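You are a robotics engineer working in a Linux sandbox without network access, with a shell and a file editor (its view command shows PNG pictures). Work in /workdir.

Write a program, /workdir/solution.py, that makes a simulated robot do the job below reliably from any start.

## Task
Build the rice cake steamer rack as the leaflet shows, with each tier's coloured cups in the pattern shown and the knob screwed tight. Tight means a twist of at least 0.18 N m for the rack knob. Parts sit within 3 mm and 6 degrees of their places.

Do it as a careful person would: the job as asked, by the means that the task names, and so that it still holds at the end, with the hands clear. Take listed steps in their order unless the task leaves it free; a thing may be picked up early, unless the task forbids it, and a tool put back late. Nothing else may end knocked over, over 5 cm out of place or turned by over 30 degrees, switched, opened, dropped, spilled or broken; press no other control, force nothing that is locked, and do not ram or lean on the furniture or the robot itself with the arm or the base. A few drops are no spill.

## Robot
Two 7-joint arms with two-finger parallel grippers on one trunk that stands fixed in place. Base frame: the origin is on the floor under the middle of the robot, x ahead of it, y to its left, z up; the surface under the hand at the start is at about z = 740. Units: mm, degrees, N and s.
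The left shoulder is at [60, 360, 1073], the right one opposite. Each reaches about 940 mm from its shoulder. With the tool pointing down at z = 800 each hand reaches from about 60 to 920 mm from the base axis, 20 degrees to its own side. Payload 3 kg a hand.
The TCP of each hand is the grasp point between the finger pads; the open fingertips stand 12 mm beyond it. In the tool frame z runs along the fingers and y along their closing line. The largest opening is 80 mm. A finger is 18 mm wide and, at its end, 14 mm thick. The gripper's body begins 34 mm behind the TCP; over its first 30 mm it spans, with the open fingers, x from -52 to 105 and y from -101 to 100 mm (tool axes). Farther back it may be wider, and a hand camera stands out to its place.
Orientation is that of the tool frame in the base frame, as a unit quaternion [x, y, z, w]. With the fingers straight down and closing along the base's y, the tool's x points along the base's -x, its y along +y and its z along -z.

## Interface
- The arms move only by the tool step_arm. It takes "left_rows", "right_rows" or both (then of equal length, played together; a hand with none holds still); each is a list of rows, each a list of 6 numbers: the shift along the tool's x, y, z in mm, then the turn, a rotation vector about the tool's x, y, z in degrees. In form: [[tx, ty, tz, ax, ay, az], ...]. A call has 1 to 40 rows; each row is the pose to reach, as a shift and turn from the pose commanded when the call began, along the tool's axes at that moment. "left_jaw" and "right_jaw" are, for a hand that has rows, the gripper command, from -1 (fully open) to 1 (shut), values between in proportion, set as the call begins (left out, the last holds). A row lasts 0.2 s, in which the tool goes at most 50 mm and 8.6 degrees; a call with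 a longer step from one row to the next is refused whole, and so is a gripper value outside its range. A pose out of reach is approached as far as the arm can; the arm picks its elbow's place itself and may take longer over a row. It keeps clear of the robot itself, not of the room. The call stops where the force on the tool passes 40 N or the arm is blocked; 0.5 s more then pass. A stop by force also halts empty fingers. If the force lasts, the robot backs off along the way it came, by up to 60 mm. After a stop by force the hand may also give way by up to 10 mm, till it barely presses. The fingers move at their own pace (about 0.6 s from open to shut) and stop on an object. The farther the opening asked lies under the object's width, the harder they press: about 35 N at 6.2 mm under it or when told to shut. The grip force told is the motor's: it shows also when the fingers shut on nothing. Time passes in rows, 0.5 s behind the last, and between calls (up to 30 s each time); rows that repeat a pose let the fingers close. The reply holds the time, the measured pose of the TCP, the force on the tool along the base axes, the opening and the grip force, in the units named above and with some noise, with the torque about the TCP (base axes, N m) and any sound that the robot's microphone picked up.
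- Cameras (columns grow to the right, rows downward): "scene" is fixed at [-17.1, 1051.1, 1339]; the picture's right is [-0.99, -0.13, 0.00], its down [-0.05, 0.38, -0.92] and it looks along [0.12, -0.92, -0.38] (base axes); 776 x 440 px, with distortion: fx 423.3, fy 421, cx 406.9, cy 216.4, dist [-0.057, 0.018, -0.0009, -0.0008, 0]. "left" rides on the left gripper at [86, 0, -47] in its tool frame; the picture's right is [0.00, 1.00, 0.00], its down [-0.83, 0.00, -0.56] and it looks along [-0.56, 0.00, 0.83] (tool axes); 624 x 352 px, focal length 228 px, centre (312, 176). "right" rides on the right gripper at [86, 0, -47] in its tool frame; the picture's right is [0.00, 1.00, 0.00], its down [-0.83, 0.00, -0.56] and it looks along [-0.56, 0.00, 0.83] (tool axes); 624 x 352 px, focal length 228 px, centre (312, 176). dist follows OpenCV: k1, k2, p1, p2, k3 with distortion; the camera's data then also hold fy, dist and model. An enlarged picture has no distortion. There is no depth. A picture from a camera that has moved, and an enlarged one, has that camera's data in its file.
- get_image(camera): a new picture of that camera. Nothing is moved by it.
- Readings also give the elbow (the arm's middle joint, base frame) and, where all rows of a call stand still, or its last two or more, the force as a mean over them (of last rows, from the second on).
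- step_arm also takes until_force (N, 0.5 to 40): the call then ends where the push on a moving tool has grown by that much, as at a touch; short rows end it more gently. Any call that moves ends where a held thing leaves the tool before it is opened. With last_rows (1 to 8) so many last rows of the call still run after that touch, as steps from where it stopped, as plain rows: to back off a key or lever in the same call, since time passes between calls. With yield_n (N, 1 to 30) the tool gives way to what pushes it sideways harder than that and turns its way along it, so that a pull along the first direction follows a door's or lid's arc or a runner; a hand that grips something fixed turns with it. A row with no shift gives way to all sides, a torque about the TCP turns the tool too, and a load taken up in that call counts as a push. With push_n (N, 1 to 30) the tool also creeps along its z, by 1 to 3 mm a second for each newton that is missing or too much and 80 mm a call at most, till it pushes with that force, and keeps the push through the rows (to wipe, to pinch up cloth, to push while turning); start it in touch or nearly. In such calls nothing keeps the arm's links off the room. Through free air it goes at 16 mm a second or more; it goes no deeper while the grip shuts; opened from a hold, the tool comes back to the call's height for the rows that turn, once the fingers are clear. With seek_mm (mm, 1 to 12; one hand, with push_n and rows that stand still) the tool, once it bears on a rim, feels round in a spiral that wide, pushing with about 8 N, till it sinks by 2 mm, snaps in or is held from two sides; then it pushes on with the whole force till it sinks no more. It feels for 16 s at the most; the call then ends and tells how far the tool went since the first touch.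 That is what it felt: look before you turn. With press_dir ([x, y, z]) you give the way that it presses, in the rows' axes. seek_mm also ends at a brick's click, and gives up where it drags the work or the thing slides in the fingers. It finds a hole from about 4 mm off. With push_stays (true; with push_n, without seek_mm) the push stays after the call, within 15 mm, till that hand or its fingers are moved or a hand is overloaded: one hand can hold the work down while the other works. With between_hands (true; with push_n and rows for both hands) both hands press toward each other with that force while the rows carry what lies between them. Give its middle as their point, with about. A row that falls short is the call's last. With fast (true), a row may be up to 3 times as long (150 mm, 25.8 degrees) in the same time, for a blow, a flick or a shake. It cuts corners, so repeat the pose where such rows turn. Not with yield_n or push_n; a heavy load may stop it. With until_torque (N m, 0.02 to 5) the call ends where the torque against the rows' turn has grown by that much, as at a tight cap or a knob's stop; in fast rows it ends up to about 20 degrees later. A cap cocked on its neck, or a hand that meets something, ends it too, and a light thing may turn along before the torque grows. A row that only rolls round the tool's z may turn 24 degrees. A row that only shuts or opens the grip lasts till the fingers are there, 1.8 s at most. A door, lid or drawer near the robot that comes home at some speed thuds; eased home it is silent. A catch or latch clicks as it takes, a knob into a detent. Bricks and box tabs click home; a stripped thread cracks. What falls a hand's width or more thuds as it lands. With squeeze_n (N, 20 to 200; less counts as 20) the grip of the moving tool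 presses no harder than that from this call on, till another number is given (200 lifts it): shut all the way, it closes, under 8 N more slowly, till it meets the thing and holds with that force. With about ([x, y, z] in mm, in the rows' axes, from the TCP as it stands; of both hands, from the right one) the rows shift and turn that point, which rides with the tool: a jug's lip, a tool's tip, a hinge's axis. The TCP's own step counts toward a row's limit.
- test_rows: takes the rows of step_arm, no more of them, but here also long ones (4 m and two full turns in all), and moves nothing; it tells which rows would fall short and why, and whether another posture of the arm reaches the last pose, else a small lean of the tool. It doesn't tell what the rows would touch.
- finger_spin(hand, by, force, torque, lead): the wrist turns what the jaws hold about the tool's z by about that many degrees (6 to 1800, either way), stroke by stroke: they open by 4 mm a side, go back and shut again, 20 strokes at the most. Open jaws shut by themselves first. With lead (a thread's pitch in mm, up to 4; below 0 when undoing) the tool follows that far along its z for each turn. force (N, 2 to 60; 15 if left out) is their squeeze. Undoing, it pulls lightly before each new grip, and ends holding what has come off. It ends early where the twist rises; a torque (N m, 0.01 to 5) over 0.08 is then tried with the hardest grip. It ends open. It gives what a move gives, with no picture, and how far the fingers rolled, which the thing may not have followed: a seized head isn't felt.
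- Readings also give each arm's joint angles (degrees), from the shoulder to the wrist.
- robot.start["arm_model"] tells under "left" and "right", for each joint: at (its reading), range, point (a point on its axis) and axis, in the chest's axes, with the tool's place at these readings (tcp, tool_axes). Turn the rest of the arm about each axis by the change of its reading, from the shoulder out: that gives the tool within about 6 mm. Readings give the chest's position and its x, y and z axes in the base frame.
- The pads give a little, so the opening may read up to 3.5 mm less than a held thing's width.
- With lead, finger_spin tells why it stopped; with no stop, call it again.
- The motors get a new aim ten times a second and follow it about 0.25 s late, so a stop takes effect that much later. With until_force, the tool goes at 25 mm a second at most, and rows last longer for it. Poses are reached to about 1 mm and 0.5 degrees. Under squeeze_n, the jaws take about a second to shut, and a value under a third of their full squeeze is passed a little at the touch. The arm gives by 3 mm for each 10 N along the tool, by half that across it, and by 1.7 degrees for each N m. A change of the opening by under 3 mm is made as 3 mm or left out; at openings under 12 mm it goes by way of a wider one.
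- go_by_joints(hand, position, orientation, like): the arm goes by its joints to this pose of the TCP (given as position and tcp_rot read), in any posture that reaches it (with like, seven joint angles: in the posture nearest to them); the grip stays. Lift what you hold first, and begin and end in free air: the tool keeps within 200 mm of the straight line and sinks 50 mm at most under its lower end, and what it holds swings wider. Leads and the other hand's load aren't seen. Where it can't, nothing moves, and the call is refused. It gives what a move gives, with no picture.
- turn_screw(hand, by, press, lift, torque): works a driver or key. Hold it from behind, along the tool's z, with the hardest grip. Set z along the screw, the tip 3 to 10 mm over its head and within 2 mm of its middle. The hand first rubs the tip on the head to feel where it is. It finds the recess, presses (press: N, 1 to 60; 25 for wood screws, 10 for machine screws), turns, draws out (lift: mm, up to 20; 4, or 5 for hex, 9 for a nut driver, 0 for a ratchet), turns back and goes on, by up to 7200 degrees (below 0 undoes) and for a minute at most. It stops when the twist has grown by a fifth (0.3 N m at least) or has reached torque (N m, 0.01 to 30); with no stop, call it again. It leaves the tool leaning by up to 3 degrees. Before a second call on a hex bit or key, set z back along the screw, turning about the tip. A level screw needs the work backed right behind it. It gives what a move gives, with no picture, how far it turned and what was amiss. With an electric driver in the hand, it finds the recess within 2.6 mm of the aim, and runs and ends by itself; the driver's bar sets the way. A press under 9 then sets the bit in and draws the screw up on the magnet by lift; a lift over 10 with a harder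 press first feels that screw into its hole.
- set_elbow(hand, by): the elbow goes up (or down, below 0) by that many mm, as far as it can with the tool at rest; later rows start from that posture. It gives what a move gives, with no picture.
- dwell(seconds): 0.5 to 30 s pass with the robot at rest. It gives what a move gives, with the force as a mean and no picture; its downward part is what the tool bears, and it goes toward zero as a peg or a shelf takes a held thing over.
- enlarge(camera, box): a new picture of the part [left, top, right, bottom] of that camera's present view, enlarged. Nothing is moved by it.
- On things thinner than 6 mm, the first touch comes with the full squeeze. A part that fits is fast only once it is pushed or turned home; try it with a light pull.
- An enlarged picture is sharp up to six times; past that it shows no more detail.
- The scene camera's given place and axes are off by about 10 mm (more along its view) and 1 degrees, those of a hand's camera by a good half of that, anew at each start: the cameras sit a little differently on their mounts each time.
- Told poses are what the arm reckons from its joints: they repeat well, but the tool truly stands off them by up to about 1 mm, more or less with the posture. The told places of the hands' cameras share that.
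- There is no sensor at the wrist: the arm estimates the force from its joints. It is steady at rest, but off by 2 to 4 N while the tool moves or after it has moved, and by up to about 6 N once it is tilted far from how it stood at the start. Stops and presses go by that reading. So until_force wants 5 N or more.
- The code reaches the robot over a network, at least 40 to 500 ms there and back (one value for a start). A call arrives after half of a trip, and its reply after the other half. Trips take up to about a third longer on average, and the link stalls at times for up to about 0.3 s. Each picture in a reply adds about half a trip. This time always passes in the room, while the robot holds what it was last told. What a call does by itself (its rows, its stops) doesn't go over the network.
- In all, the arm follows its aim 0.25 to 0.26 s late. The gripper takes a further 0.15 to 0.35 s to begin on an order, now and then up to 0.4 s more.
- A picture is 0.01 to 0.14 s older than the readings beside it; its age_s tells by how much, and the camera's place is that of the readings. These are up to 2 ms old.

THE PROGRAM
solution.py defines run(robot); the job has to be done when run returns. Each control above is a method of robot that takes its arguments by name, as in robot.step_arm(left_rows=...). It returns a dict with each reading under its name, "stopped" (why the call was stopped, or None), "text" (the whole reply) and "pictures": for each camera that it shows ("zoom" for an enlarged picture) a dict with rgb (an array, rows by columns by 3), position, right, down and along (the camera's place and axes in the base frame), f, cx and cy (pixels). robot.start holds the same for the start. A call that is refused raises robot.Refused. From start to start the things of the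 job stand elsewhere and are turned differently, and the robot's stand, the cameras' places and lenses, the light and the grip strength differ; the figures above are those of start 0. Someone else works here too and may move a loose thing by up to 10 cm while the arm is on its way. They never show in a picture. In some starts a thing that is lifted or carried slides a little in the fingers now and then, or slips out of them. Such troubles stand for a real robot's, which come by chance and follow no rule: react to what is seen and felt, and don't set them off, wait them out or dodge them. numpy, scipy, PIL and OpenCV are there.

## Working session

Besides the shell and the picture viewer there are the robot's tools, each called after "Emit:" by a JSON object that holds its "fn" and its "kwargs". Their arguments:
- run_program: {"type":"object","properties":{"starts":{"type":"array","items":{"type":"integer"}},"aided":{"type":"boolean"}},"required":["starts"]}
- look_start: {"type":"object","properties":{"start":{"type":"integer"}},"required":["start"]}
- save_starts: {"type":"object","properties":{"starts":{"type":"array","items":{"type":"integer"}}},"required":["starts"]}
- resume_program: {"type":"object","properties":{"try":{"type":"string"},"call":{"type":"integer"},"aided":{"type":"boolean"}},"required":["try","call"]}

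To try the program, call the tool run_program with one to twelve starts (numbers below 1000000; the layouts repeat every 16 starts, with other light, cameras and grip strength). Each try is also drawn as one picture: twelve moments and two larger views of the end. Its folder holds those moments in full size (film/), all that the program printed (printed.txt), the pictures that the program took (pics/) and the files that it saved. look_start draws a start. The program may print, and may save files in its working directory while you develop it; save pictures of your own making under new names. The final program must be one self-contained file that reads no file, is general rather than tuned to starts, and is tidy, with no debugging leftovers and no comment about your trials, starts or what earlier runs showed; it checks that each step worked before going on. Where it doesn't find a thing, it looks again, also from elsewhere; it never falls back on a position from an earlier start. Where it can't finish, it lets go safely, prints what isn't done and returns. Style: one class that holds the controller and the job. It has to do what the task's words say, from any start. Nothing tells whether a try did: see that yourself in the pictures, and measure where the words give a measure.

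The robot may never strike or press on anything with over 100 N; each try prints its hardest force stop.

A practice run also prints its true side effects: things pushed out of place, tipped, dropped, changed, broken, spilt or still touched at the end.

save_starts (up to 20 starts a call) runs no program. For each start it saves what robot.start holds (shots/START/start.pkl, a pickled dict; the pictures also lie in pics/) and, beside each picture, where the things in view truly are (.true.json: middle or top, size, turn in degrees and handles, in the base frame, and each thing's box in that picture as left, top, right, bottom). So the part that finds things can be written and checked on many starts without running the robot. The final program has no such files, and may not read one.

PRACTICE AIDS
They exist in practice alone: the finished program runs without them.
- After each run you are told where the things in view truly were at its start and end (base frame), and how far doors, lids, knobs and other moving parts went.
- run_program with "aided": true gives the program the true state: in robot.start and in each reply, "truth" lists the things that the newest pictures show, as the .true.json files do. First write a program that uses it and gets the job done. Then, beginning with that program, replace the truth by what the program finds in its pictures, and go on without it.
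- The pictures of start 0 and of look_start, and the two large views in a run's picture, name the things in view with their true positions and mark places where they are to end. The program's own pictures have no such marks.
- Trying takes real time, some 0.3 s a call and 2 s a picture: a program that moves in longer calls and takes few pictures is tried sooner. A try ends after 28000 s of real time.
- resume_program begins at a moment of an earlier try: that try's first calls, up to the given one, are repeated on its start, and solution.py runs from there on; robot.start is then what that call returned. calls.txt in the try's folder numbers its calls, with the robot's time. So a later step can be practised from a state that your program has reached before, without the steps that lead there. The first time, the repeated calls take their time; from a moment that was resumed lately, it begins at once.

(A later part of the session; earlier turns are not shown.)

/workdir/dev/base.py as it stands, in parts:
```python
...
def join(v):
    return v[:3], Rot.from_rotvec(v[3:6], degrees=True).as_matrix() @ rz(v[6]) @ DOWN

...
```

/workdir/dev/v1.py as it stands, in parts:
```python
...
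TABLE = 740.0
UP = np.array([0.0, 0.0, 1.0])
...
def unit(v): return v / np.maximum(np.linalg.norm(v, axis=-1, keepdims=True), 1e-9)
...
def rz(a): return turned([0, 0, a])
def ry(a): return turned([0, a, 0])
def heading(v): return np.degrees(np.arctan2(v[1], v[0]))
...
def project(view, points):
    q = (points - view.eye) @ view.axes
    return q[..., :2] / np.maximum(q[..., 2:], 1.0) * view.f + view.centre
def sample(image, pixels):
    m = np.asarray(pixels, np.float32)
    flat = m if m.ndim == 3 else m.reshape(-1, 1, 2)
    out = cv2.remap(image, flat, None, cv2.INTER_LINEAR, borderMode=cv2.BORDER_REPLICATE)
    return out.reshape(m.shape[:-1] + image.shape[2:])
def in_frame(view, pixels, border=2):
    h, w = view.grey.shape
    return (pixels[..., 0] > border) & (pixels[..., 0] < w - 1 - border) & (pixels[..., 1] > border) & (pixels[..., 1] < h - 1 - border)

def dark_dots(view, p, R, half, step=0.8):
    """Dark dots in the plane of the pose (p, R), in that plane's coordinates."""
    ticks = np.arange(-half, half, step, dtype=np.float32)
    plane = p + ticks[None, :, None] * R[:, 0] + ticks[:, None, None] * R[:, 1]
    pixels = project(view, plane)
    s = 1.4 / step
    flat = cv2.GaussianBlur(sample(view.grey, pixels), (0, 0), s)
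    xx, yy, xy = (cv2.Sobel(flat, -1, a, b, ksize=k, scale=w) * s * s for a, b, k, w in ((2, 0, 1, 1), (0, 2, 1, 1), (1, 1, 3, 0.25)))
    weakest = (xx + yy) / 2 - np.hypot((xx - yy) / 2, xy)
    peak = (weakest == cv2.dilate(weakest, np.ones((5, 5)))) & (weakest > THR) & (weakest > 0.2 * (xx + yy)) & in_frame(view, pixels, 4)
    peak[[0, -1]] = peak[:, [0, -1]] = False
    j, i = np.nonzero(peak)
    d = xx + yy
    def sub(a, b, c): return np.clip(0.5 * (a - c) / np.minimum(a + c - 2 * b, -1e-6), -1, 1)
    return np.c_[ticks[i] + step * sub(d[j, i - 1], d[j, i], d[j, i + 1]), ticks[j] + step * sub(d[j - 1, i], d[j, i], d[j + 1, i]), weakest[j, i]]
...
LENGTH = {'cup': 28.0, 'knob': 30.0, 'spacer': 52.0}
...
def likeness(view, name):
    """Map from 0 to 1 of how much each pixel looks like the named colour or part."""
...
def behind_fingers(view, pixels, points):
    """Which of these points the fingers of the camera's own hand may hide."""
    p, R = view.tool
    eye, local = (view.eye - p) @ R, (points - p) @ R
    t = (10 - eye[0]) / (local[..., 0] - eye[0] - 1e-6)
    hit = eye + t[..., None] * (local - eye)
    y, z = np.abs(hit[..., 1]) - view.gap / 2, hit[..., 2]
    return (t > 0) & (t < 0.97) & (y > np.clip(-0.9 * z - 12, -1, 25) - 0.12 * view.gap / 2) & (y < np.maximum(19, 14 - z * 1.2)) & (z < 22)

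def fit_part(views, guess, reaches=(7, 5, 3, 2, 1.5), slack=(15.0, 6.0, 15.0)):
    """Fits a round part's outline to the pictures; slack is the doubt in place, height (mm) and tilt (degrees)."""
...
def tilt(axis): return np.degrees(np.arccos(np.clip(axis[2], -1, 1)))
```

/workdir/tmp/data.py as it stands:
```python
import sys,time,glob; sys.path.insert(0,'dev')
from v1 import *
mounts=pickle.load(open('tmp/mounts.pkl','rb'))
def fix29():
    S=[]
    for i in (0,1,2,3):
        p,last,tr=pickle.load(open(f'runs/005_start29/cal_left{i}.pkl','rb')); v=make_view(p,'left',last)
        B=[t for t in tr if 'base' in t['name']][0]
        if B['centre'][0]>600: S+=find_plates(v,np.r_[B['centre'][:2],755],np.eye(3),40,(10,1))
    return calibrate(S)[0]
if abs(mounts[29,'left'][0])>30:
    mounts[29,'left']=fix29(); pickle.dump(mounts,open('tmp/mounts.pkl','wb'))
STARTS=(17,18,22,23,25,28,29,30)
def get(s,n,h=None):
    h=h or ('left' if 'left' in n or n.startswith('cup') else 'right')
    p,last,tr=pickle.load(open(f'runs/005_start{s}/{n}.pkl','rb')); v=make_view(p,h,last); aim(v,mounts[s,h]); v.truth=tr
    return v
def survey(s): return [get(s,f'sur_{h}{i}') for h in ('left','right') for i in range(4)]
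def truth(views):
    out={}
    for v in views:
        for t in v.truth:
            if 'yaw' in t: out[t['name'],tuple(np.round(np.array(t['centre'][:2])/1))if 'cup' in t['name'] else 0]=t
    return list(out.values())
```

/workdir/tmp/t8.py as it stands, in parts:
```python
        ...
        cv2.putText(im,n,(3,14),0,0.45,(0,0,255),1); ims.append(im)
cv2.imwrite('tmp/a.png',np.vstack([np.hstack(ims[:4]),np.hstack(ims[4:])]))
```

```bash
cd /workdir; cat >> dev/v1.py <<'EOF'

def poses_to_try(kind, p):
    """Ways in which a part may rest near p: upright first."""
    def way(lean, azimuth, z): return np.r_[p[:2], z], rz(azimuth) @ ry(lean) @ UP
    half = LENGTH[kind] / 2
    ways = [way(0, 0, p[2] - 14 + half)]
    if kind == 'spacer':
        return ways + [way(90, a, p[2] - 5) for a in range(0, 180, 20)]
    return ways + [way(22, a, p[2]) for a in range(0, 360, 90)] + [way(75, a, p[2] + 3) for a in range(0, 360, 45)] + [way(180, 0, p[2])]

def find_parts(views, kind, colour, region, most, skip=(), z=758.0):
    """Parts of one kind in the region (x0, x1, y0, y1), best first, leaving out those at the (place, radius) pairs in skip."""
    xs, ys = np.arange(region[0], region[1], 4.0), np.arange(region[2], region[3], 4.0)
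    grid = np.stack(np.broadcast_arrays(xs[:, None], ys[None], z), -1)
    total, count = np.zeros(grid.shape[:2]), np.zeros(grid.shape[:2])
    for view in views:
        pixels = project(view, grid)
        seen = in_frame(view, pixels) & ~behind_fingers(view, pixels, grid)
        total += seen * sample(likeness(view, colour or kind), pixels)
        count += seen
    mean = total / (count + 0.3)
    score = ndimage.gaussian_filter(mean, 2.5 if colour else 2) - (0.3 if colour else 1) * ndimage.gaussian_filter(mean, 8)
    for place, radius in skip:
        score[np.linalg.norm(grid[..., :2] - place[:2], axis=2) < radius] = 0
    peaks = np.argwhere((score == ndimage.maximum_filter(score, 7)) & (score > 0.1))
    parts = []
    for i, j in sorted(peaks, key=lambda ij: -score[tuple(ij)])[:most + 6]:
        fits = [fit_part(views, Record(kind=kind, colour=colour, p=p, axis=axis), (10, 7, 5, 4, 3, 2, 2)) for p, axis in poses_to_try(kind, grid[i, j])]
        best = max(fits, key=lambda f: f.quality - 0.02 * (tilt(f.axis) > 8) - 0.04 * (tilt(f.axis) > 40))
        best.score = score[i, j]
        parts.append(best)
    parts.sort(key=lambda f: -f.quality)
    return [f for k, f in enumerate(parts) if all(np.linalg.norm(f.p - g.p) > 25 for g in parts[:k])]
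EOF
cat > tmp/t9.py <<'EOF'
from data import *
np.set_printoptions(precision=1,suppress=True,linewidth=220)
for s in STARTS:
    V=survey(s); T=truth(V); t0=time.time(); out=[]
    skip=[(np.array(t['centre']),100) for t in T if 'base' in t['name'] or 'tier' in t['name']]
    for kind,colour,n in (('cup','pink',3),('cup','green',3),('cup','yellow',4),('cup','purple',2),('knob',None,1),('spacer',None,1)):
        F=find_parts(V,kind,colour,(200,960,-620,680),n,skip); good=[];bad=[]
        for f in F:
            t=min([t for t in T if (colour or kind) in t['name']],key=lambda t:np.linalg.norm(f.p-t['centre'])); d=np.linalg.norm(f.p-t['centre'])
            (good if d<15 else bad).append((f.quality,f.score,d,abs(tilt(f.axis)-t['tilt'])) if d<15 else (f.quality,f.score,f.p))
        skip+=[(f.p,32) for f in F[:n]]
        g=np.array(good).reshape(-1,4)
        out.append('%s %d/%d '%((colour or kind)[:3],len(g),n)+('q%.2f s%.2f d%.1f t%d'%(g[:,0].min(),g[:,1].min(),g[:,2].max(),g[:,3].max()) if len(g) else '')+(' BAD q%.2f s%.2f'%bad[0][:2] if bad else ''))
    print(s,' | '.join(out),'%.0fs'%(time.time()-t0))
EOF
python tmp/t9.py
```

```text
17 pin 3/3 q0.86 s0.77 d1.1 t3 BAD q0.14 s0.11 | gre 3/3 q0.77 s0.72 d1.1 t3 BAD q0.24 s0.22 | yel 4/4 q0.81 s0.69 d1.3 t3 BAD q0.17 s0.19 | pur 2/2 q0.70 s0.77 d0.6 t2 BAD q0.12 s0.22 | kno 1/1 q0.95 s0.55 d1.4 t10 BAD q0.50 s0.32 | spa 0/1  BAD q0.59 s0.48 17s
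18 pin 3/3 q0.88 s0.75 d2.8 t0 BAD q0.31 s0.13 | gre 3/3 q0.71 s0.77 d2.2 t1 BAD q0.26 s0.29 | yel 4/4 q0.80 s0.73 d4.0 t7 BAD q0.23 s0.20 | pur 2/2 q0.63 s0.77 d1.6 t3 BAD q0.14 s0.20 | kno 1/1 q0.90 s0.47 d1.5 t1 BAD q0.33 s0.32 | spa 1/1 q0.63 s0.42 d4.7 t7 BAD q0.54 s0.47 16s
22 pin 3/3 q0.85 s0.79 d1.2 t4 BAD q0.27 s0.20 | gre 3/3 q0.77 s0.75 d0.9 t3 BAD q0.22 s0.31 | yel 4/4 q0.82 s0.73 d2.5 t5 BAD q0.18 s0.23 | pur 2/2 q0.81 s0.73 d1.1 t3 BAD q0.11 s0.10 | kno 1/1 q0.77 s0.48 d2.2 t3 BAD q0.25 s0.31 | spa 0/1  BAD q0.59 s0.42 16s
23 pin 3/3 q0.91 s0.75 d1.2 t4 BAD q0.25 s0.36 | gre 3/3 q0.89 s0.78 d1.1 t1 BAD q0.19 s0.30 | yel 4/4 q0.84 s0.74 d1.8 t6 BAD q0.21 s0.19 | pur 2/2 q0.76 s0.78 d1.3 t3 BAD q0.11 s0.15 | kno 1/1 q0.89 s0.55 d0.5 t2 BAD q0.46 s0.31 | spa 0/1  BAD q0.54 s0.49 18s
25 pin 3/3 q0.86 s0.79 d0.8 t1 | gre 3/3 q0.76 s0.73 d1.1 t1 BAD q0.35 s0.30 | yel 4/4 q0.77 s0.70 d1.2 t2 BAD q0.22 s0.15 | pur 2/2 q0.75 s0.75 d0.9 t1 BAD q0.15 s0.22 | kno 1/1 q0.94 s0.61 d4.6 t10 BAD q0.31 s0.31 | spa 0/1  BAD q0.53 s0.42 15s
28 pin 3/3 q0.86 s0.74 d1.6 t8 BAD q0.26 s0.47 | gre 3/3 q0.86 s0.72 d2.1 t3 BAD q0.30 s0.54 | yel 4/4 q0.74 s0.74 d2.5 t4 BAD q0.18 s0.23 | pur 2/2 q0.84 s0.71 d2.3 t5 BAD q0.12 s0.12 | kno 1/1 q0.77 s0.56 d1.8 t6 BAD q0.69 s0.34 | spa 0/1  BAD q0.55 s0.53 17s
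29 pin 3/3 q0.94 s0.75 d2.5 t6 BAD q0.15 s0.13 | gre 3/3 q0.72 s0.75 d2.4 t4 BAD q0.17 s0.16 | yel 4/4 q0.80 s0.73 d4.0 t5 BAD q0.15 s0.27 | pur 2/2 q0.73 s0.77 d1.6 t3 BAD q0.10 s0.23 | kno 1/1 q0.70 s0.54 d1.3 t5 BAD q0.31 s0.39 | spa 1/1 q0.49 s0.43 d5.7 t0 BAD q0.55 s0.44 17s
30 pin 3/3 q0.85 s0.78 d1.5 t8 BAD q0.20 s0.35 | gre 3/3 q0.83 s0.72 d1.5 t4 BAD q0.15 s0.21 | yel 4/4 q0.77 s0.76 d1.6 t2 BAD q0.22 s0.18 | pur 2/2 q0.87 s0.78 d1.5 t1 BAD q0.13 s0.19 | kno 1/1 q0.85 s0.53 d1.6 t1 BAD q0.46 s0.29 | spa 0/1  BAD q0.54 s0.49 18s
```

```bash
cd /workdir; cat > tmp/t10.py <<'EOF'
from data import *
rows=[]
for s in STARTS:
    V=survey(s); X=np.array([t for t in truth(V) if 'spacer' in t['name']][0]['centre']); row=[]
    for v in V:
        u=project(v,X)
        if not in_frame(v,u,5) or len(row)==7: continue
        M=np.array([[3,0,75-3*u[0]],[0,3,75-3*u[1]]])
        row.append(cv2.warpAffine(v.rgb[...,::-1].astype(np.uint8),M,(150,150),flags=cv2.INTER_CUBIC)[::-1,::-1])
    xs,ys=np.arange(X[0]-150,X[0]+150,2.),np.arange(X[1]-150,X[1]+150,2.)
    grid=np.stack(np.broadcast_arrays(xs[:,None],ys[None],758.),-1); tot=0;cnt=0
    for v in V:
        px=project(v,grid); seen=in_frame(v,px)&~behind_fingers(v,px,grid); tot=tot+seen*sample(likeness(v,'spacer'),px); cnt=cnt+seen
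    m=np.repeat((255*tot/(cnt+.3)).astype(np.uint8)[::-1,::-1,None],3,2)[:150,:150]
    rows.append(np.hstack(row+[row[0]*0]*(7-len(row))+[m]))
cv2.imwrite('tmp/a.png',np.vstack(rows))
EOF
python tmp/t10.py
```

```text
(no output)
```

View /workdir/tmp/a.png

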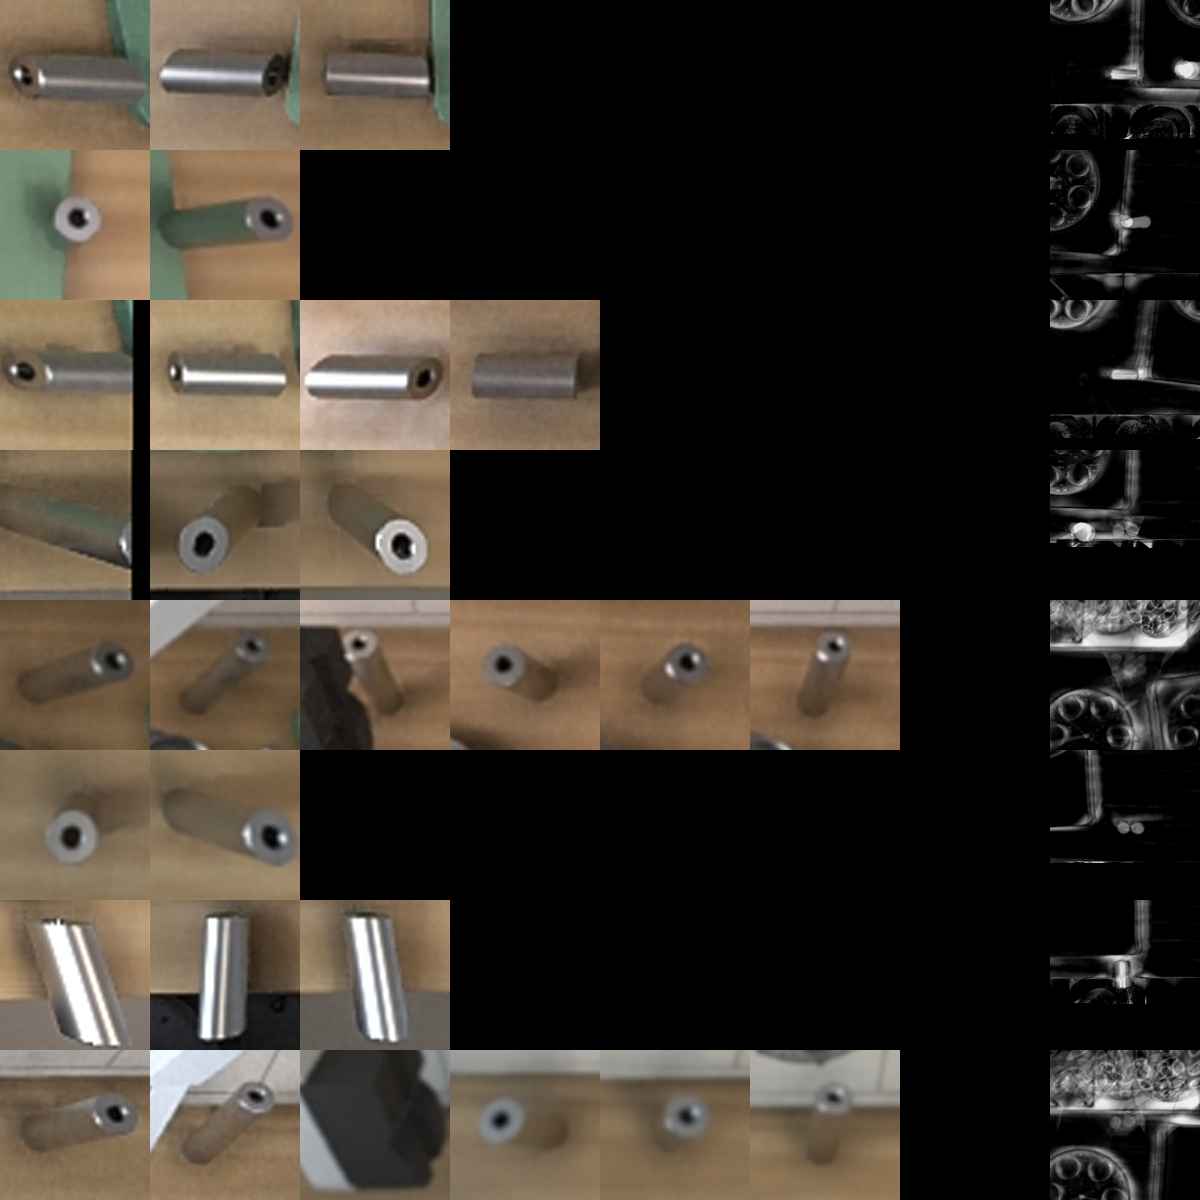

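```bash
cd /workdir; cat > tmp/t11.py <<'EOF'
from data import *
import itertools
np.set_printoptions(precision=1,suppress=True,linewidth=220)
sift=cv2.SIFT_create(contrastThreshold=0.02)
im=np.full((800,1400,3),255,np.uint8)
for n,s in enumerate(STARTS):
    V=survey(s); t0=time.time(); K=[]
    for v in V:
        k,d=sift.detectAndCompute(v.rgb.mean(2).astype(np.uint8),None); u=np.array([q.pt for q in k])
        K.append((unit(np.c_[(u-v.centre)/v.f,np.ones(len(u))]@v.axes.T),d))
    P=[]
    for a,b in itertools.combinations(range(8),2):
        if np.linalg.norm(V[a].eye-V[b].eye)>380: continue
        (ra,da),(rb,db)=K[a],K[b]; base=V[b].eye-V[a].eye
        for m,m2 in cv2.BFMatcher().knnMatch(da,db,k=2):
            if m.distance>0.8*m2.distance: continue
            p,q=ra[m.queryIdx],rb[m.trainIdx]; t=np.linalg.lstsq(np.c_[p,-q],base,rcond=None)[0]
            X,Y=V[a].eye+t[0]*p,V[b].eye+t[1]*q
            if np.linalg.norm(X-Y)<3 and t.min()>150: P.append((X+Y)/2)
    P=np.array(P); hi=P[(P[:,2]>770)&(P[:,0]>650)]
    L=[t for t in truth(V) if 'leaflet' in t['name']]
    o=np.array([350*(n%4),400*(n//4)])
    def xy(p): return tuple((o+[175+(100-p[1])/5, 380-(p[0]-200)/2.5]).astype(int).tolist())
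    for p in P[P[:,2]>745]: cv2.circle(im,xy(p),1,(255,0,0) if p[2]<770 else (0,0,255) if p[2]<850 else (0,160,0),-1)
    for t in truth(V): cv2.circle(im,xy(t['centre']),4,(0,0,0),1)
    msg=''
    if L:
        L=L[0]; q=(hi-L['centre'])@rz(L['yaw']+90); q=q[(abs(q[:,1])<215)&(abs(q[:,0])<100)]; c=np.polyfit(q[:,2]+L['centre'][2]-740,q[:,0],1); msg='slope %.3f foot %.1f n %d y %s z %s'%(c[0],c[1],len(q),np.percentile(q[:,1],[0,100]),np.percentile(q[:,2]+873,[0,100]))
    print(s,len(P),len(hi),msg,'%.1fs'%(time.time()-t0))
cv2.imwrite('tmp/a.png',im)
EOF
python tmp/t11.py
```

```text
17 378 181 slope 0.409 foot -90.3 n 177 y [-190.9  194.4] z [770.6 989.8] 0.4s
18 347 159 slope 0.551 foot -99.6 n 149 y [-183.2  198.8] z [770.1 909.8] 0.4s
22 342 205 slope 0.558 foot -96.8 n 201 y [-214.9  198.2] z [770.1 925.7] 0.4s
23 256 133  0.3s
25 663 334 slope 0.575 foot -98.4 n 315 y [-196.8  209.7] z [770.1 924.6] 0.5s
28 368 248  0.4s
29 335 173 slope 0.561 foot -98.4 n 168 y [-210.9  181.4] z [771.1 926.4] 0.3s
30 463 233  0.5s
```

View /workdir/tmp/a.png

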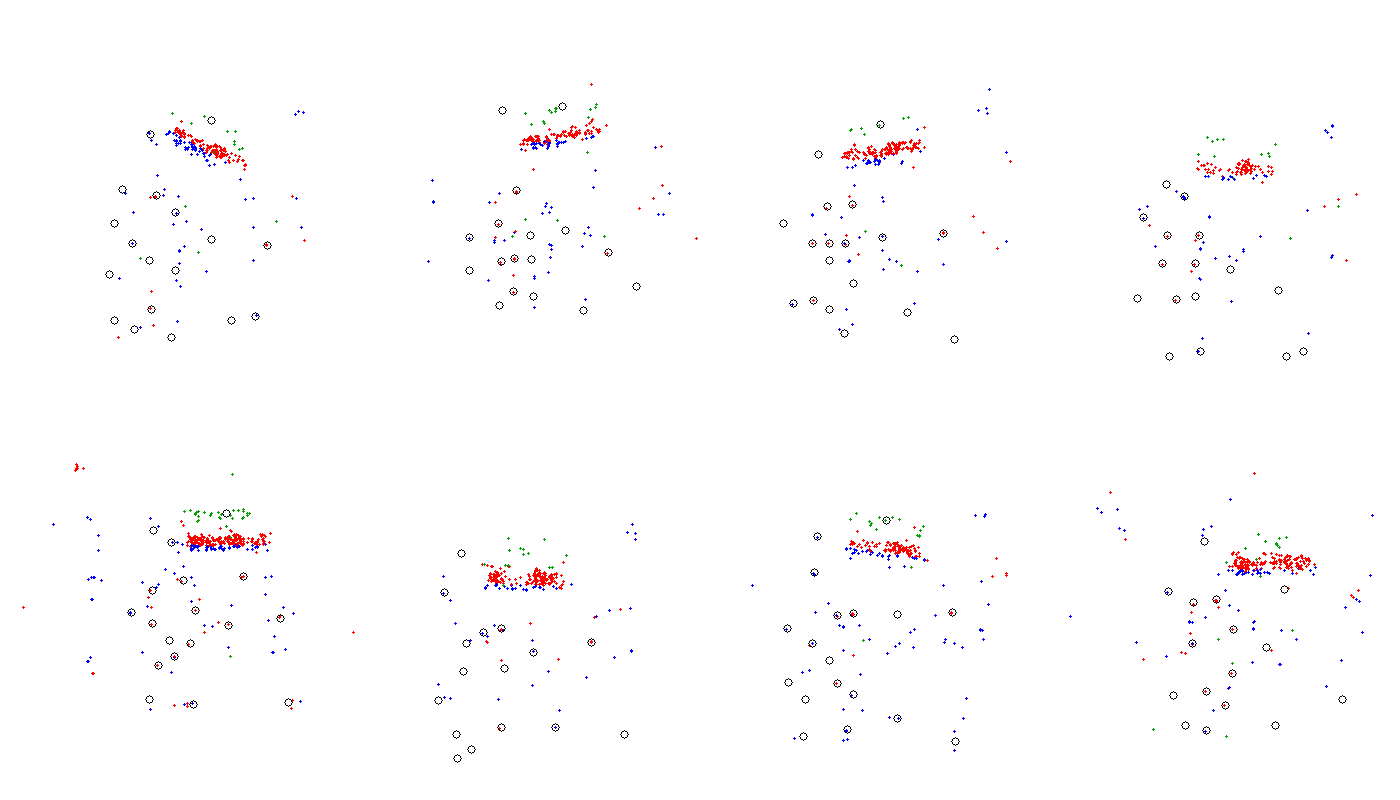

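```bash
cd /workdir; python - <<'EOF'
s=open('dev/v1.py').read()
s=s.replace('def dark_dots(view, p, R, half, step=0.8):','def dark_dots(view, p, R, half, size=1.4):')
s=s.replace("""    ticks = np.arange(-half, half, step, dtype=np.float32)
    plane = p + ticks[None""","""    step = size / 1.75
    ticks = np.arange(-half, half, step, dtype=np.float32)
    plane = p + ticks[None""").replace("s = 1.4 / step","s = 1.75")
s+='''
def find_leaflet(views):
    """The leaning face of the leaflet, from printed features triangulated between the pictures."""
    sift, found, points = cv2.SIFT_create(contrastThreshold=0.02), [], []
    for view in views:
        keys, marks = sift.detectAndCompute(view.rgb.mean(2).astype(np.uint8), None)
        if len(keys) > 2:
            found.append((view.eye, rays_of(view, np.array([key.pt for key in keys])), marks))
    for k, (eye_a, rays_a, marks_a) in enumerate(found):
        for eye_b, rays_b, marks_b in found[:k]:
            if 100 < np.linalg.norm(eye_a - eye_b) < 380:
                for best, second in cv2.BFMatcher().knnMatch(marks_a, marks_b, k=2):
                    if best.distance < 0.8 * second.distance:
                        a, b = rays_a[best.queryIdx], rays_b[best.trainIdx]
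                        s, t = np.linalg.lstsq(np.c_[a, -b], eye_b - eye_a, rcond=None)[0]
                        if np.linalg.norm(eye_a + s * a - eye_b - t * b) < 3 and min(s, t) > 150 and (eye_a + s * a)[2] > TABLE + 20:
                            points.append(eye_a + s * a)
    if len(points) < 30:
        return None
    points = np.array(points)
    terms = np.c_[np.ones(len(points)), points[:, 1], points[:, 2] - TABLE]
    trios = np.random.default_rng(0).integers(len(points), size=(300, 3))
    planes = [np.linalg.lstsq(terms[trio], points[trio, 0], rcond=None)[0] for trio in trios]
    on = max((np.abs(terms @ plane - points[:, 0]) < 4 for plane in planes if abs(plane[1]) < 1 and 0 < plane[2] < 1), key=np.sum, default=np.zeros(1))
    if on.sum() < 25:
        return None
    plane = np.linalg.lstsq(terms[on], points[on, 0], rcond=None)[0]
    R = rz(-np.degrees(np.arctan(plane[1])))
    along = (points[on] - [plane[0], 0, 0]) @ R[:, 1]
    along = along[np.abs(along - np.median(along)) < 350]
    low, high = np.percentile(along, [1, 99])
    return Record(p=np.array([plane[0], 0, TABLE]) + R[:, 1] * (low + high) / 2, R=R, slope=plane[2] * R[0, 0], half=max(420 - (high - low) / 2, 215), n=on.sum())

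def rays_of(view, pixels):
    return unit(np.c_[(pixels - view.centre) / view.f, np.ones(len(pixels))] @ view.axes.T)

def bore_contrast2(views, p, axis, ends):
    """How much darker than its rim the bore is, at whichever end of a tube faces each camera."""
    a = np.radians(np.arange(0, 360, 30))
    first = unit(np.cross(axis, [0.3, 0.9, 0.1]))
    ring = np.cos(a)[:, None] * first + np.sin(a)[:, None] * np.cross(axis, first)
    values = []
    for view in views:
        for end in ends:
            centre = p + end * axis
            pixel = project(view, centre)
            if np.sign(end) * unit(view.eye - centre) @ axis > 0.4 and in_frame(view, pixel, 6) and not behind_fingers(view, pixel, centre):
                rim, bore = (sample(view.grey, project(view, centre + r * ring)) for r in (8, 2))
                values.append(np.percentile(rim, 25) - np.median(bore))
    return float(np.mean(values)) if values else None

def find_spacers(views, clear):
    guesses = []
    for view in views:
        for z, lying in ((TABLE + 52, 0), (TABLE + 60, 0), (TABLE + 11, 1), (TABLE + 19, 1)):
            origin = np.r_[view.eye[:2], z]
            dots = dark_dots(view, origin, np.eye(3), 1.3 * (view.eye[2] - z), 2.8)
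            ends = origin + np.c_[dots[:, :2], np.zeros(len(dots))]
            ends = ends[clear(ends) & (dots[:, 2] > 0.07) & ~behind_fingers(view, None, ends)]
            for end in ends:
                for axis in [rz(heading(view.eye - end) + a)[:, 0] for a in range(-60, 61, 15)] if lying else [UP]:
                    guess = Record(kind='spacer', colour=None, p=end - 26 * axis, axis=axis)
                    guess.score = bore_contrast2(views, guess.p, axis, (26, -26)) or 0
                    if guess.score > 0.15: guesses.append(guess)
    print(len(guesses), end=' ')
    fits = []
    for guess in guesses:
        f = fit_part(views, guess, (4, 3, 2, 1.5), (6, 1.5, 8))
        f.score = bore_contrast2(views, f.p, f.axis, (26, -26)) or 0
        fits.append(f)
    fits.sort(key=lambda f: -f.quality - 0.3 * min(f.score, 1))
    return [f for k, f in enumerate(fits) if all(np.linalg.norm(f.p - g.p) > 30 for g in fits[:k])]
'''
open('dev/v1.py','w').write(s)
EOF
cat > tmp/t12.py <<'EOF'
from data import *
np.set_printoptions(precision=1,suppress=True,linewidth=220)
for s in STARTS:
    V=survey(s); T=truth(V); t0=time.time()
    L=find_leaflet(V); tl=[t for t in T if 'leaflet' in t['name']]
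    print(s,'leaflet',L.p,round(heading(L.R[:,0]),1),round(L.slope,2),round(L.half),L.n,[(np.array(t['centre'])-98*rz(t['yaw']+90)[:,0],t['yaw']+90) for t in tl],end=' ')
    skip=[(np.array(t['centre']),95 if 'base' in t['name'] or 'tier' in t['name'] else 30) for t in T if 'spacer' not in t['name'] and 'board' not in t['name']]
    def clear(P):
        q=(P-L.p)@L.R; ok=~((q[:,0]>-5)&(abs(q[:,1])<L.half))&(P[:,0]>200)&(P[:,0]<960)
        for c,r in skip: ok&=np.linalg.norm(P[:,:2]-c[:2],axis=1)>r
        return ok
    F=find_spacers(V,clear); t=[t for t in T if 'spacer' in t['name']][0]
    print('\n   ',t['tilt'],[(str(f.p-t['centre']),int(tilt(f.axis)),round(f.quality,2),round(f.score,2)) for f in F[:3]],'%.0fs'%(time.time()-t0))
EOF
python tmp/t12.py
```

```text
17 leaflet [751.8 -64.1 740. ] -15.7 0.56 237 207 [(array([754.3, -57.6, 873. ]), -15.0)] 326 
    90 [('[ 623.6 -433.     1.1]', 91, 0.71, 1.32), ('[ 565.  -363.9   16. ]', 3, 0.56, 1.39), ('[-0.4 -0.  -0.4]', 88, 0.76, 0.19)] 6s
18 leaflet [784.1 -80.7 740. ] 3.9 0.57 233 155 [(array([787.2, -91.8, 873. ]), 4.0)] 321 
    0 [('[-0.2  1.7 -0.6]', 0, 0.91, 1.69), ('[ 501.1 1305.5  -22.8]', 93, 0.6, 0.32), ('[ 479.8 -131.4  -23.2]', 96, 0.58, 0.27)] 6s
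22 leaflet [741.7  59.  740. ] 4.9 0.57 236 189 [(array([740.4,  63.5, 873. ]), 5.0)] 227 
    90 [('[-0.8 -0.7  0.2]', 91, 0.82, 1.44), ('[ 596.6 -395.1    8.5]', 90, 0.67, 0.31), ('[ 541.5 -396.3   16. ]', 2, 0.56, 0.46)] 5s
23 leaflet [693.1  37.5 740. ] -0.2 0.57 231 142 [] 544 
    0 [('[-0.4  0.3 -0.4]', 0, 0.91, 2.03), ('[ 637.8 -220.2  -15. ]', 93, 0.43, 1.13), ('[-28.4 -39.5 -15.2]', 92, 0.41, 1.2)] 9s
25 leaflet [ 768.1 -156.7  740. ] 0.1 0.58 231 364 [(array([ 769., -157.,  873.]), 0.0)] 195 
    0 [('[-0.1  0.6 -1.3]', 1, 0.93, 1.21), ('[ -85.6 1098.4   -7. ]', 91, 0.63, 0.28), ('[-112.8 1118.5  -15.3]', 86, 0.45, 0.75)] 5s
28 leaflet [667.7  92.2 740. ] -1.5 0.57 228 232 [] 311 
    0 [('[ 0.2 -0.5 -0.8]', 1, 0.88, 1.67), ('[ -6.6 -51.2  -6.6]', 88, 0.42, 1.75), ('[ 607.4 1283.3  -15. ]', 84, 0.6, 0.26)] 6s
29 leaflet [749.   43.8 740. ] -4.7 0.58 239 181 [(array([751.2,  47.8, 873. ]), -4.0)] 826 
    90 [('[ 634.3 -138.5   24.5]', 1, 0.62, 0.41), ('[ 669.6 -156.7    8.3]', 90, 0.62, 0.4), ('[599.4 672.9   8.6]', 86, 0.43, 1.0)] 14s
30 leaflet [ 707.1 -132.   740. ] 0.0 0.57 231 238 [] 182 
    0 [('[-0.1 -1.5 -1. ]', 1, 0.84, 1.1), ('[ 298.4 1026.1  -14.8]', 91, 0.57, 0.44), ('[266.3 931.1   7.9]', 2, 0.55, 0.39)] 4s
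```

```bash
cd /workdir; cat >> dev/v1.py <<'EOF'

def plan_map(views, name, grid):
    total, count = np.zeros(grid.shape[:2]), np.zeros(grid.shape[:2])
    for view in views:
        pixels = project(view, grid)
        seen = in_frame(view, pixels) & ~behind_fingers(view, pixels, grid)
        total += seen * sample(likeness(view, name), pixels)
        count += seen
    return total / (count + 0.3)

def find_lying(views, clear):
    xs, ys = np.arange(200, 920, 2.5), np.arange(-600, 650, 2.5)
    grid = np.stack(np.broadcast_arrays(xs[:, None], ys[None], 752.0), -1)
    mean = plan_map(views, 'spacer', grid)
    u, v = np.mgrid[-15:16, -15:16] * 2.5
    scores = []
    for a in np.radians(np.arange(0, 180, 15)):
        along, across = u * np.cos(a) + v * np.sin(a), v * np.cos(a) - u * np.sin(a)
        bar = (np.abs(along) < 26) & (np.abs(across) < 11)
        around = (np.abs(along) < 36) & (np.abs(across) < 21) & ~bar
        scores.append(cv2.filter2D(mean, -1, bar / bar.sum() - around / around.sum()))
    score = np.max(scores, 0) * clear(grid.reshape(-1, 3)).reshape(mean.shape)
    peaks = np.argwhere((score == ndimage.maximum_filter(score, 9)) & (score > 0.1))
    fits = []
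    for i, j in sorted(peaks, key=lambda ij: -score[tuple(ij)])[:10]:
        axis = rz(15 * np.argmax([s[i, j] for s in scores]))[:, 0]
        f = max((fit_part(views, Record(kind='spacer', colour=None, p=np.r_[grid[i, j, :2], z] + axis * d, axis=axis), (4, 3, 2, 1.5), (6, 1.5, 8)) for z in (751, 759) for d in (-5, 0, 5)), key=lambda f: f.quality)
        f.score = score[i, j]; fits.append(f)
    return sorted(fits, key=lambda f: -f.quality - f.score)
EOF
sed -i 's/F=find_spacers(V,clear)/F=find_lying(V,clear)/' tmp/t12.py; python tmp/t12.py | grep -v leaflet
```

```text
    90 [('[ 1.9 -0.3  8.4]', 89, 0.65, np.float64(0.34)), ('[ 224.8 -360.4    7.9]', 92, 0.54, np.float64(0.44)), ('[ 375.6 -350.6    1.2]', 90, 0.52, np.float64(0.4))] 2s
    0 [('[ 487.7 -128.3  -15.1]', 93, 0.57, np.float64(0.36)), ('[ 467.3 -146.9  -15. ]', 92, 0.58, np.float64(0.34)), ('[ 339.9 -123.1  -24.3]', 87, 0.5, np.float64(0.39))] 2s
    90 [('[0.1 0.  0.6]', 92, 0.79, np.float64(0.45)), ('[ -0.2 -11.8   8.2]', 84, 0.65, np.float64(0.41)), ('[ 205.4 -379.2    8.7]', 91, 0.49, np.float64(0.4))] 2s
    0 [('[ 258.1 -150.7   -8. ]', 83, 0.56, np.float64(0.42)), ('[331.8 522.9 -14.7]', 88, 0.48, np.float64(0.42)), ('[  4.2 632.8  -7.3]', 93, 0.53, np.float64(0.34))] 2s
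    0 [('[209.4 839.   -7. ]', 90, 0.44, np.float64(0.31)), ('[-35.4 254.1 -16.5]', 89, 0.38, np.float64(0.37)), ('[-317.3 -252.8   -7.3]', 92, 0.38, np.float64(0.34))] 2s
    0 [('[216.5 -49.  -16. ]', 87, 0.54, np.float64(0.43)), ('[ 96.3 898.3 -15.3]', 87, 0.5, np.float64(0.37)), ('[267.  780.6 -17.6]', 92, 0.51, np.float64(0.33))] 2s
    90 [('[-0.8  0.2  0.5]', 91, 0.7, np.float64(0.39)), ('[ 287.2 -141.2   -0.1]', 89, 0.59, np.float64(0.42)), ('[354.3 534.1   8.6]', 89, 0.46, np.float64(0.42))] 2s
    0 [('[208.1 801.8 -15.2]', 92, 0.52, np.float64(0.41)), ('[-252.2  511.4  -15.3]', 90, 0.57, np.float64(0.33)), ('[-367.   353.9  -15. ]', 96, 0.54, np.float64(0.35))] 2s
```

```bash
cd /workdir; cat >> dev/v1.py <<'EOF'

def plan_picture(views, xs, ys, z):
    """The pictures laid onto the level plane at height z and averaged: the grid, its colours and where it was seen."""
    grid = np.stack(np.broadcast_arrays(xs[:, None], ys[None], z), -1)
    total, count = np.zeros(grid.shape, np.float32), np.zeros(grid.shape[:2], np.float32)
    for view in views:
        pixels = project(view, grid)
        seen = (in_frame(view, pixels) & ~behind_fingers(view, pixels, grid)) / ((grid - view.eye) ** 2).sum(2) * 1e5
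        total += seen[..., None] * (np.log(sample(view.rgb, pixels) + 8) - np.percentile(view.grey, 70))
        count += seen
    return grid, np.exp(total / np.maximum(count, 1e-6)[..., None]), count > 0

def patch_mean(image, mask):
    return cv2.filter2D(image, -1, mask / mask.sum())

def spacer_guesses(views, region, clear):
    step = 2.0
    xs, ys = np.arange(region[0], region[1], step), np.arange(region[2], region[3], step)
    u, v = np.mgrid[-18:19, -18:19] * step
    out = []
    def peaks(score, grid, seen):
        score = score * seen * clear(grid.reshape(-1, 3)).reshape(score.shape)
        return sorted(map(tuple, np.argwhere((score == ndimage.maximum_filter(score, 9)) & (score > 0.12))), key=lambda ij: -score[ij])[:4]
    for z in (TABLE + 52, TABLE + 60):
        grid, rgb, seen = plan_picture(views, xs, ys, z)
        grey = np.log(rgb.mean(2))
        rim = np.min([patch_mean(grey, np.hypot(u - 8 * np.cos(a), v - 8 * np.sin(a)) < 2.1) for a in np.arange(8) * np.pi / 4], axis=0)
        score = rim - patch_mean(grey, np.hypot(u, v) < 3)
        out += [Record(kind='spacer', colour=None, p=grid[ij] - 26 * UP, axis=UP, score=score[ij]) for ij in peaks(score, grid, seen)]
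    for z in (TABLE + 11, TABLE + 19):
        grid, rgb, seen = plan_picture(views, xs, ys, z + 3)
        log = np.log(rgb)
        trait = log - 0.85 * log.mean(2, keepdims=True)
        scores = []
        for a in np.radians(np.arange(0, 180, 15)):
            along, across = u * np.cos(a) + v * np.sin(a), v * np.cos(a) - u * np.sin(a)
            bar = patch_mean(trait, (np.abs(along) < 24) & (np.abs(across) < 9))
            sides = [np.linalg.norm(bar - patch_mean(trait, (np.abs(along) < 24) & (np.abs(across - d) < 3)), axis=2) for d in (-16, 16)]
            ends = [np.linalg.norm(bar - patch_mean(trait, (np.abs(along - d) < 3) & (np.abs(across) < 9)), axis=2) for d in (-32, 32)]
            scores.append(np.minimum(np.minimum(*sides), (ends[0] + ends[1]) / 2) * 2 - np.ptp(bar, axis=2))
        score = np.max(scores, 0)
        out += [Record(kind='spacer', colour=None, p=grid[ij] - 3 * UP, axis=rz(15 * np.argmax([s[ij] for s in scores]))[:, 0], score=score[ij]) for ij in peaks(score, grid, seen)]
    return out

def find_sp2(views, clear):
    fits = []
    for g in spacer_guesses(views, (200, 940, -600, 680), clear):
        f = fit_part(views, g, (5, 4, 3, 2, 1.5), (6, 1.5, 8)); f.score = float(g.score); fits.append(f)
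    fits.sort(key=lambda f: -f.quality - min(f.score, .5))
    return [f for k, f in enumerate(fits) if all(np.linalg.norm(f.p - g.p) > 30 for g in fits[:k])]
EOF
sed -i 's/F=find_lying(V,clear)/F=find_sp2(V,clear)/' tmp/t12.py; python tmp/t12.py | grep -v leaflet
```

```text
    90 [('[ 559.8 -365.4   16.5]', 3, 0.55, 0.67), ('[ 576.5 -334.4    0.9]', 91, 0.46, 0.59), ('[ 491.9 -379.7    8.7]', 92, 0.42, 0.57)] 6s
    0 [('[-0.1  1.7 -0.6]', 0, 0.91, 1.38), ('[ 476.5 -120.4  -22.9]', 88, 0.5, 0.53), ('[ 453.6 -142.8  -15.1]', 88, 0.4, 0.55)] 5s
    90 [('[ 542.8 -396.2   15.4]', 2, 0.58, 0.47), ('[ 475.7 -420.1    2.2]', 88, 0.44, 0.56), ('[ 495.3 -466.     0.9]', 91, 0.42, 0.61)] 5s
    0 [('[-0.4  0.3 -0.4]', 0, 0.91, 1.92), ('[ 520.7 -171.8   -6.5]', 91, 0.45, 0.49), ('[ 616.3 -146.    -0. ]', 4, 0.57, 0.27)] 5s
    0 [('[-0.1  0.6 -1.2]', 0, 0.9, 0.98), ('[ 228.6 -358.7   -6.9]', 88, 0.52, 0.81), ('[186.6 782.8   7.7]', 0, 0.33, 0.48)] 6s
    0 [('[ 0.2 -0.5 -0.8]', 1, 0.87, 1.31), ('[ 534.4 -177.   -15. ]', 95, 0.47, 0.52), ('[-28.  829.6  -6.8]', 92, 0.43, 0.69)] 6s
    90 [('[ 564.6 -124.1    0.2]', 87, 0.47, 0.54), ('[ 600.2 -264.6    9. ]', 88, 0.47, 0.54), ('[ 573.2 -235.     9.2]', 86, 0.39, 0.54)] 5s
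    0 [('[-0.1 -1.5 -1. ]', 1, 0.83, 0.85), ('[ 179.5 -404.5  -14.4]', 87, 0.42, 0.51), ('[ 234.1 -403.4   -0.2]', 0, 0.43, 0.39)] 5s
```

```bash
cd /workdir; cat > tmp/t13.py <<'EOF'
from data import *
ims=[]
for s in (17,22,29):
    V=survey(s); step=2.0
    xs, ys = np.arange(200,940, step), np.arange(-640,680, step)
    u, v = np.mgrid[-18:19, -18:19] * step
    grid, rgb, seen = plan_picture(V, xs, ys, 754)
    log = np.log(rgb); trait = log - 0.85 * log.mean(2, keepdims=True); scores = []
    for a in np.radians(np.arange(0, 180, 15)):
        along, across = u * np.cos(a) + v * np.sin(a), v * np.cos(a) - u * np.sin(a)
        bar = patch_mean(trait, (np.abs(along) < 24) & (np.abs(across) < 9))
        sides = [np.linalg.norm(bar - patch_mean(trait, (np.abs(along) < 24) & (np.abs(across - d) < 3)), axis=2) for d in (-16, 16)]
        ends = [np.linalg.norm(bar - patch_mean(trait, (np.abs(along - d) < 3) & (np.abs(across) < 9)), axis=2) for d in (-32, 32)]
        scores.append(np.minimum(np.minimum(*sides), (ends[0] + ends[1]) / 2) * 2 - np.ptp(bar, axis=2))
    sc=np.max(scores,0); X=[t for t in truth(V) if 'spacer' in t['name']][0]['centre']
    i,j=int((X[0]-200)/2),int((X[1]+640)/2); print(sc[i-2:i+3,j-2:j+3].max())
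    ims.append(np.hstack([np.clip(rgb*150,0,255).astype(np.uint8)[::-1,::-1,::-1],np.repeat(np.clip(sc*400,0,255).astype(np.uint8)[::-1,::-1,None],3,2)]))
cv2.imwrite('tmp/a.png',np.vstack(ims))
EOF
python tmp/t13.py
```

```text
0.27049088
0.20775811
0.46670943
```

View /workdir/tmp/a.png

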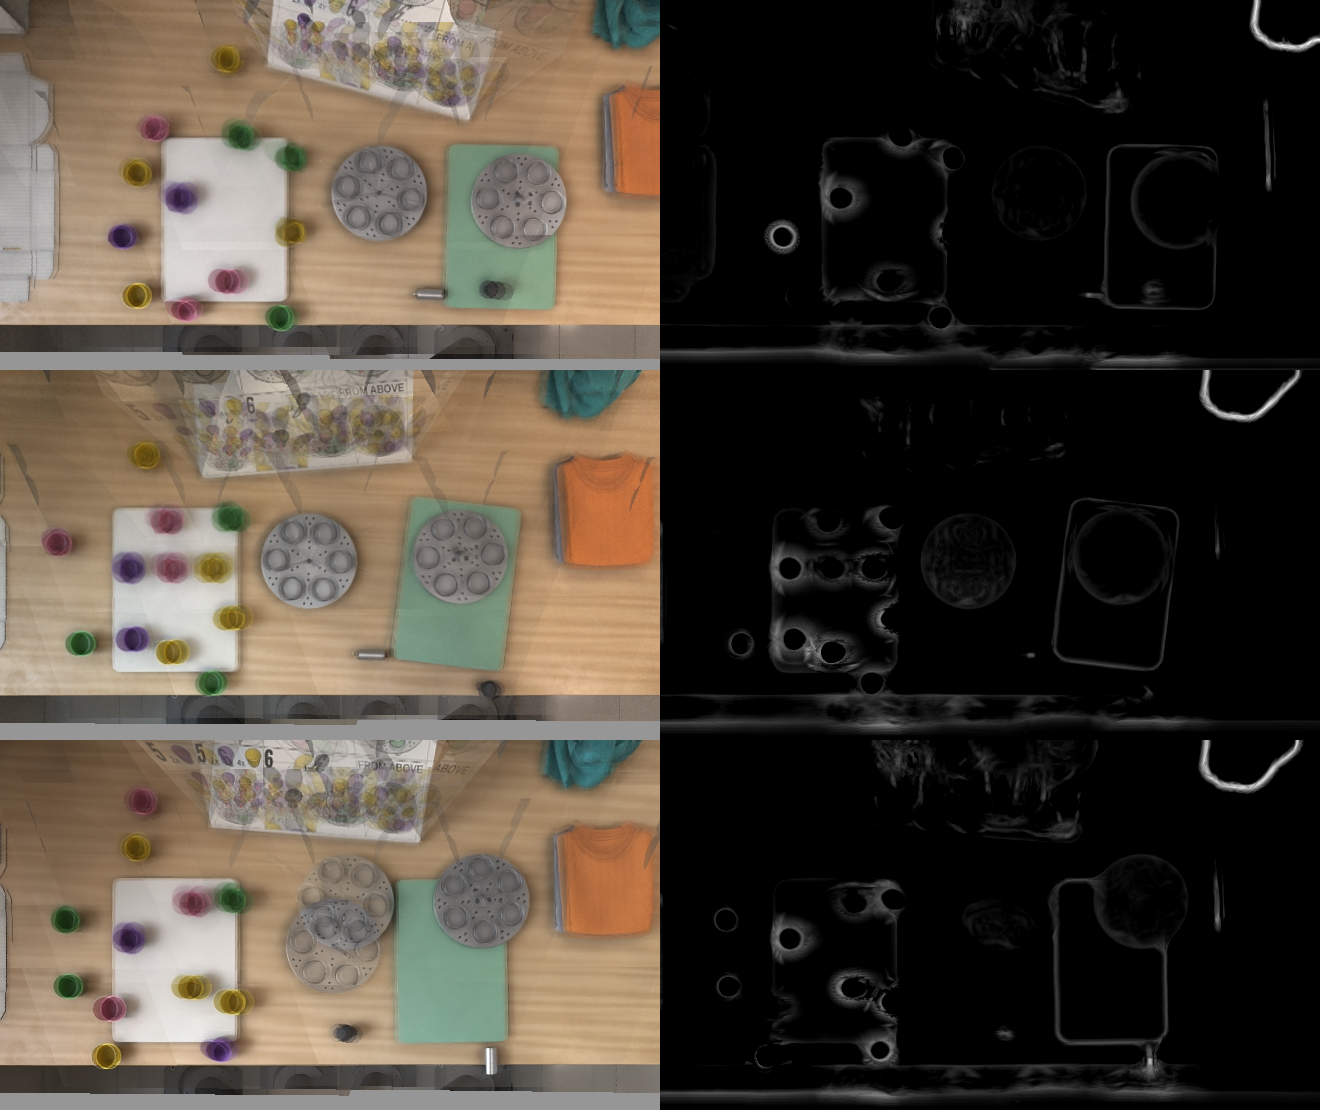

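```bash
cd /workdir; python - <<'EOF'
s=open('dev/v1.py').read()
a=s.index("            sides = [np.linalg.norm(bar"); b=s.index("        score = np.max(scores, 0)\n        out")
s=s[:a]+'''            left, right = (bar - patch_mean(trait, (np.abs(along) < 24) & (np.abs(across - d) < 3)) for d in (-16, 16))
            ends = bar - patch_mean(trait, (np.abs(np.abs(along) - 32) < 3) & (np.abs(across) < 9))
            way = unit(left + right)
            scores.append(3 * np.min([(side * way).sum(2) for side in (left, right, ends)], axis=0) - 0.5 * np.ptp(bar, axis=2))
'''+s[b:]
s=s.replace("(y > np.clip(-0.9 * z - 12, -1, 25) - 0.12 * view.gap / 2)","(y > np.clip(-0.9 * z - 18, -1, 25) - 0.16 * view.gap / 2)")
open('dev/v1.py','w').write(s)
EOF
python tmp/t12.py | grep -v leaflet
```

```text
    90 [('[ 564.9 -363.9   15.9]', 3, 0.56, 0.9), ('[ 233.3 -351.     9.3]', 95, 0.5, 0.46), ('[ 587.4 -418.6    8.9]', 89, 0.46, 0.42)] 5s
    0 [('[-0.1  1.7 -0.6]', 0, 0.91, 1.38), ('[ 196.8 -124.1  -15.1]', 92, 0.56, 0.43), ('[ 478.5 -141.3  -23.1]', 94, 0.57, 0.4)] 5s
    90 [('[-0.8 -0.4 -0.3]', 87, 0.79, 0.41), ('[ 542.8 -396.2   15.4]', 2, 0.58, 0.47), ('[-22.5 358.3   9.7]', 94, 0.45, 0.47)] 5s
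    0 [('[-0.4  0.3 -0.4]', 0, 0.91, 1.92), ('[ 658.7 -177.    -7.1]', 90, 0.52, 0.67), ('[ 667.6 -129.2   -7.4]', 88, 0.35, 0.54)] 5s
    0 [('[-0.1  0.6 -1.2]', 1, 0.9, 0.98), ('[ 228.6 -358.7   -7. ]', 89, 0.59, 1.73), ('[ -7.2 423.3 -15.5]', 82, 0.34, 0.33)] 5s
    0 [('[ 0.2 -0.5 -0.8]', 1, 0.87, 1.31), ('[614.5 -70.6  -7.1]', 86, 0.49, 0.66), ('[219.3 -41.3 -15.1]', 93, 0.38, 0.57)] 5s
    90 [('[-1.5 -0.   0.4]', 92, 0.71, 0.7), ('[ 290.5 -135.5    1.4]', 92, 0.41, 0.52), ('[120.  559.8   8.9]', 90, 0.31, 0.59)] 5s
    0 [('[-0.1 -1.5 -1. ]', 1, 0.83, 0.85), ('[  43.4 -385.4   -6.5]', 85, 0.43, 0.49), ('[ -97.2 -387.5   -6.7]', 85, 0.39, 0.5)] 5s
```

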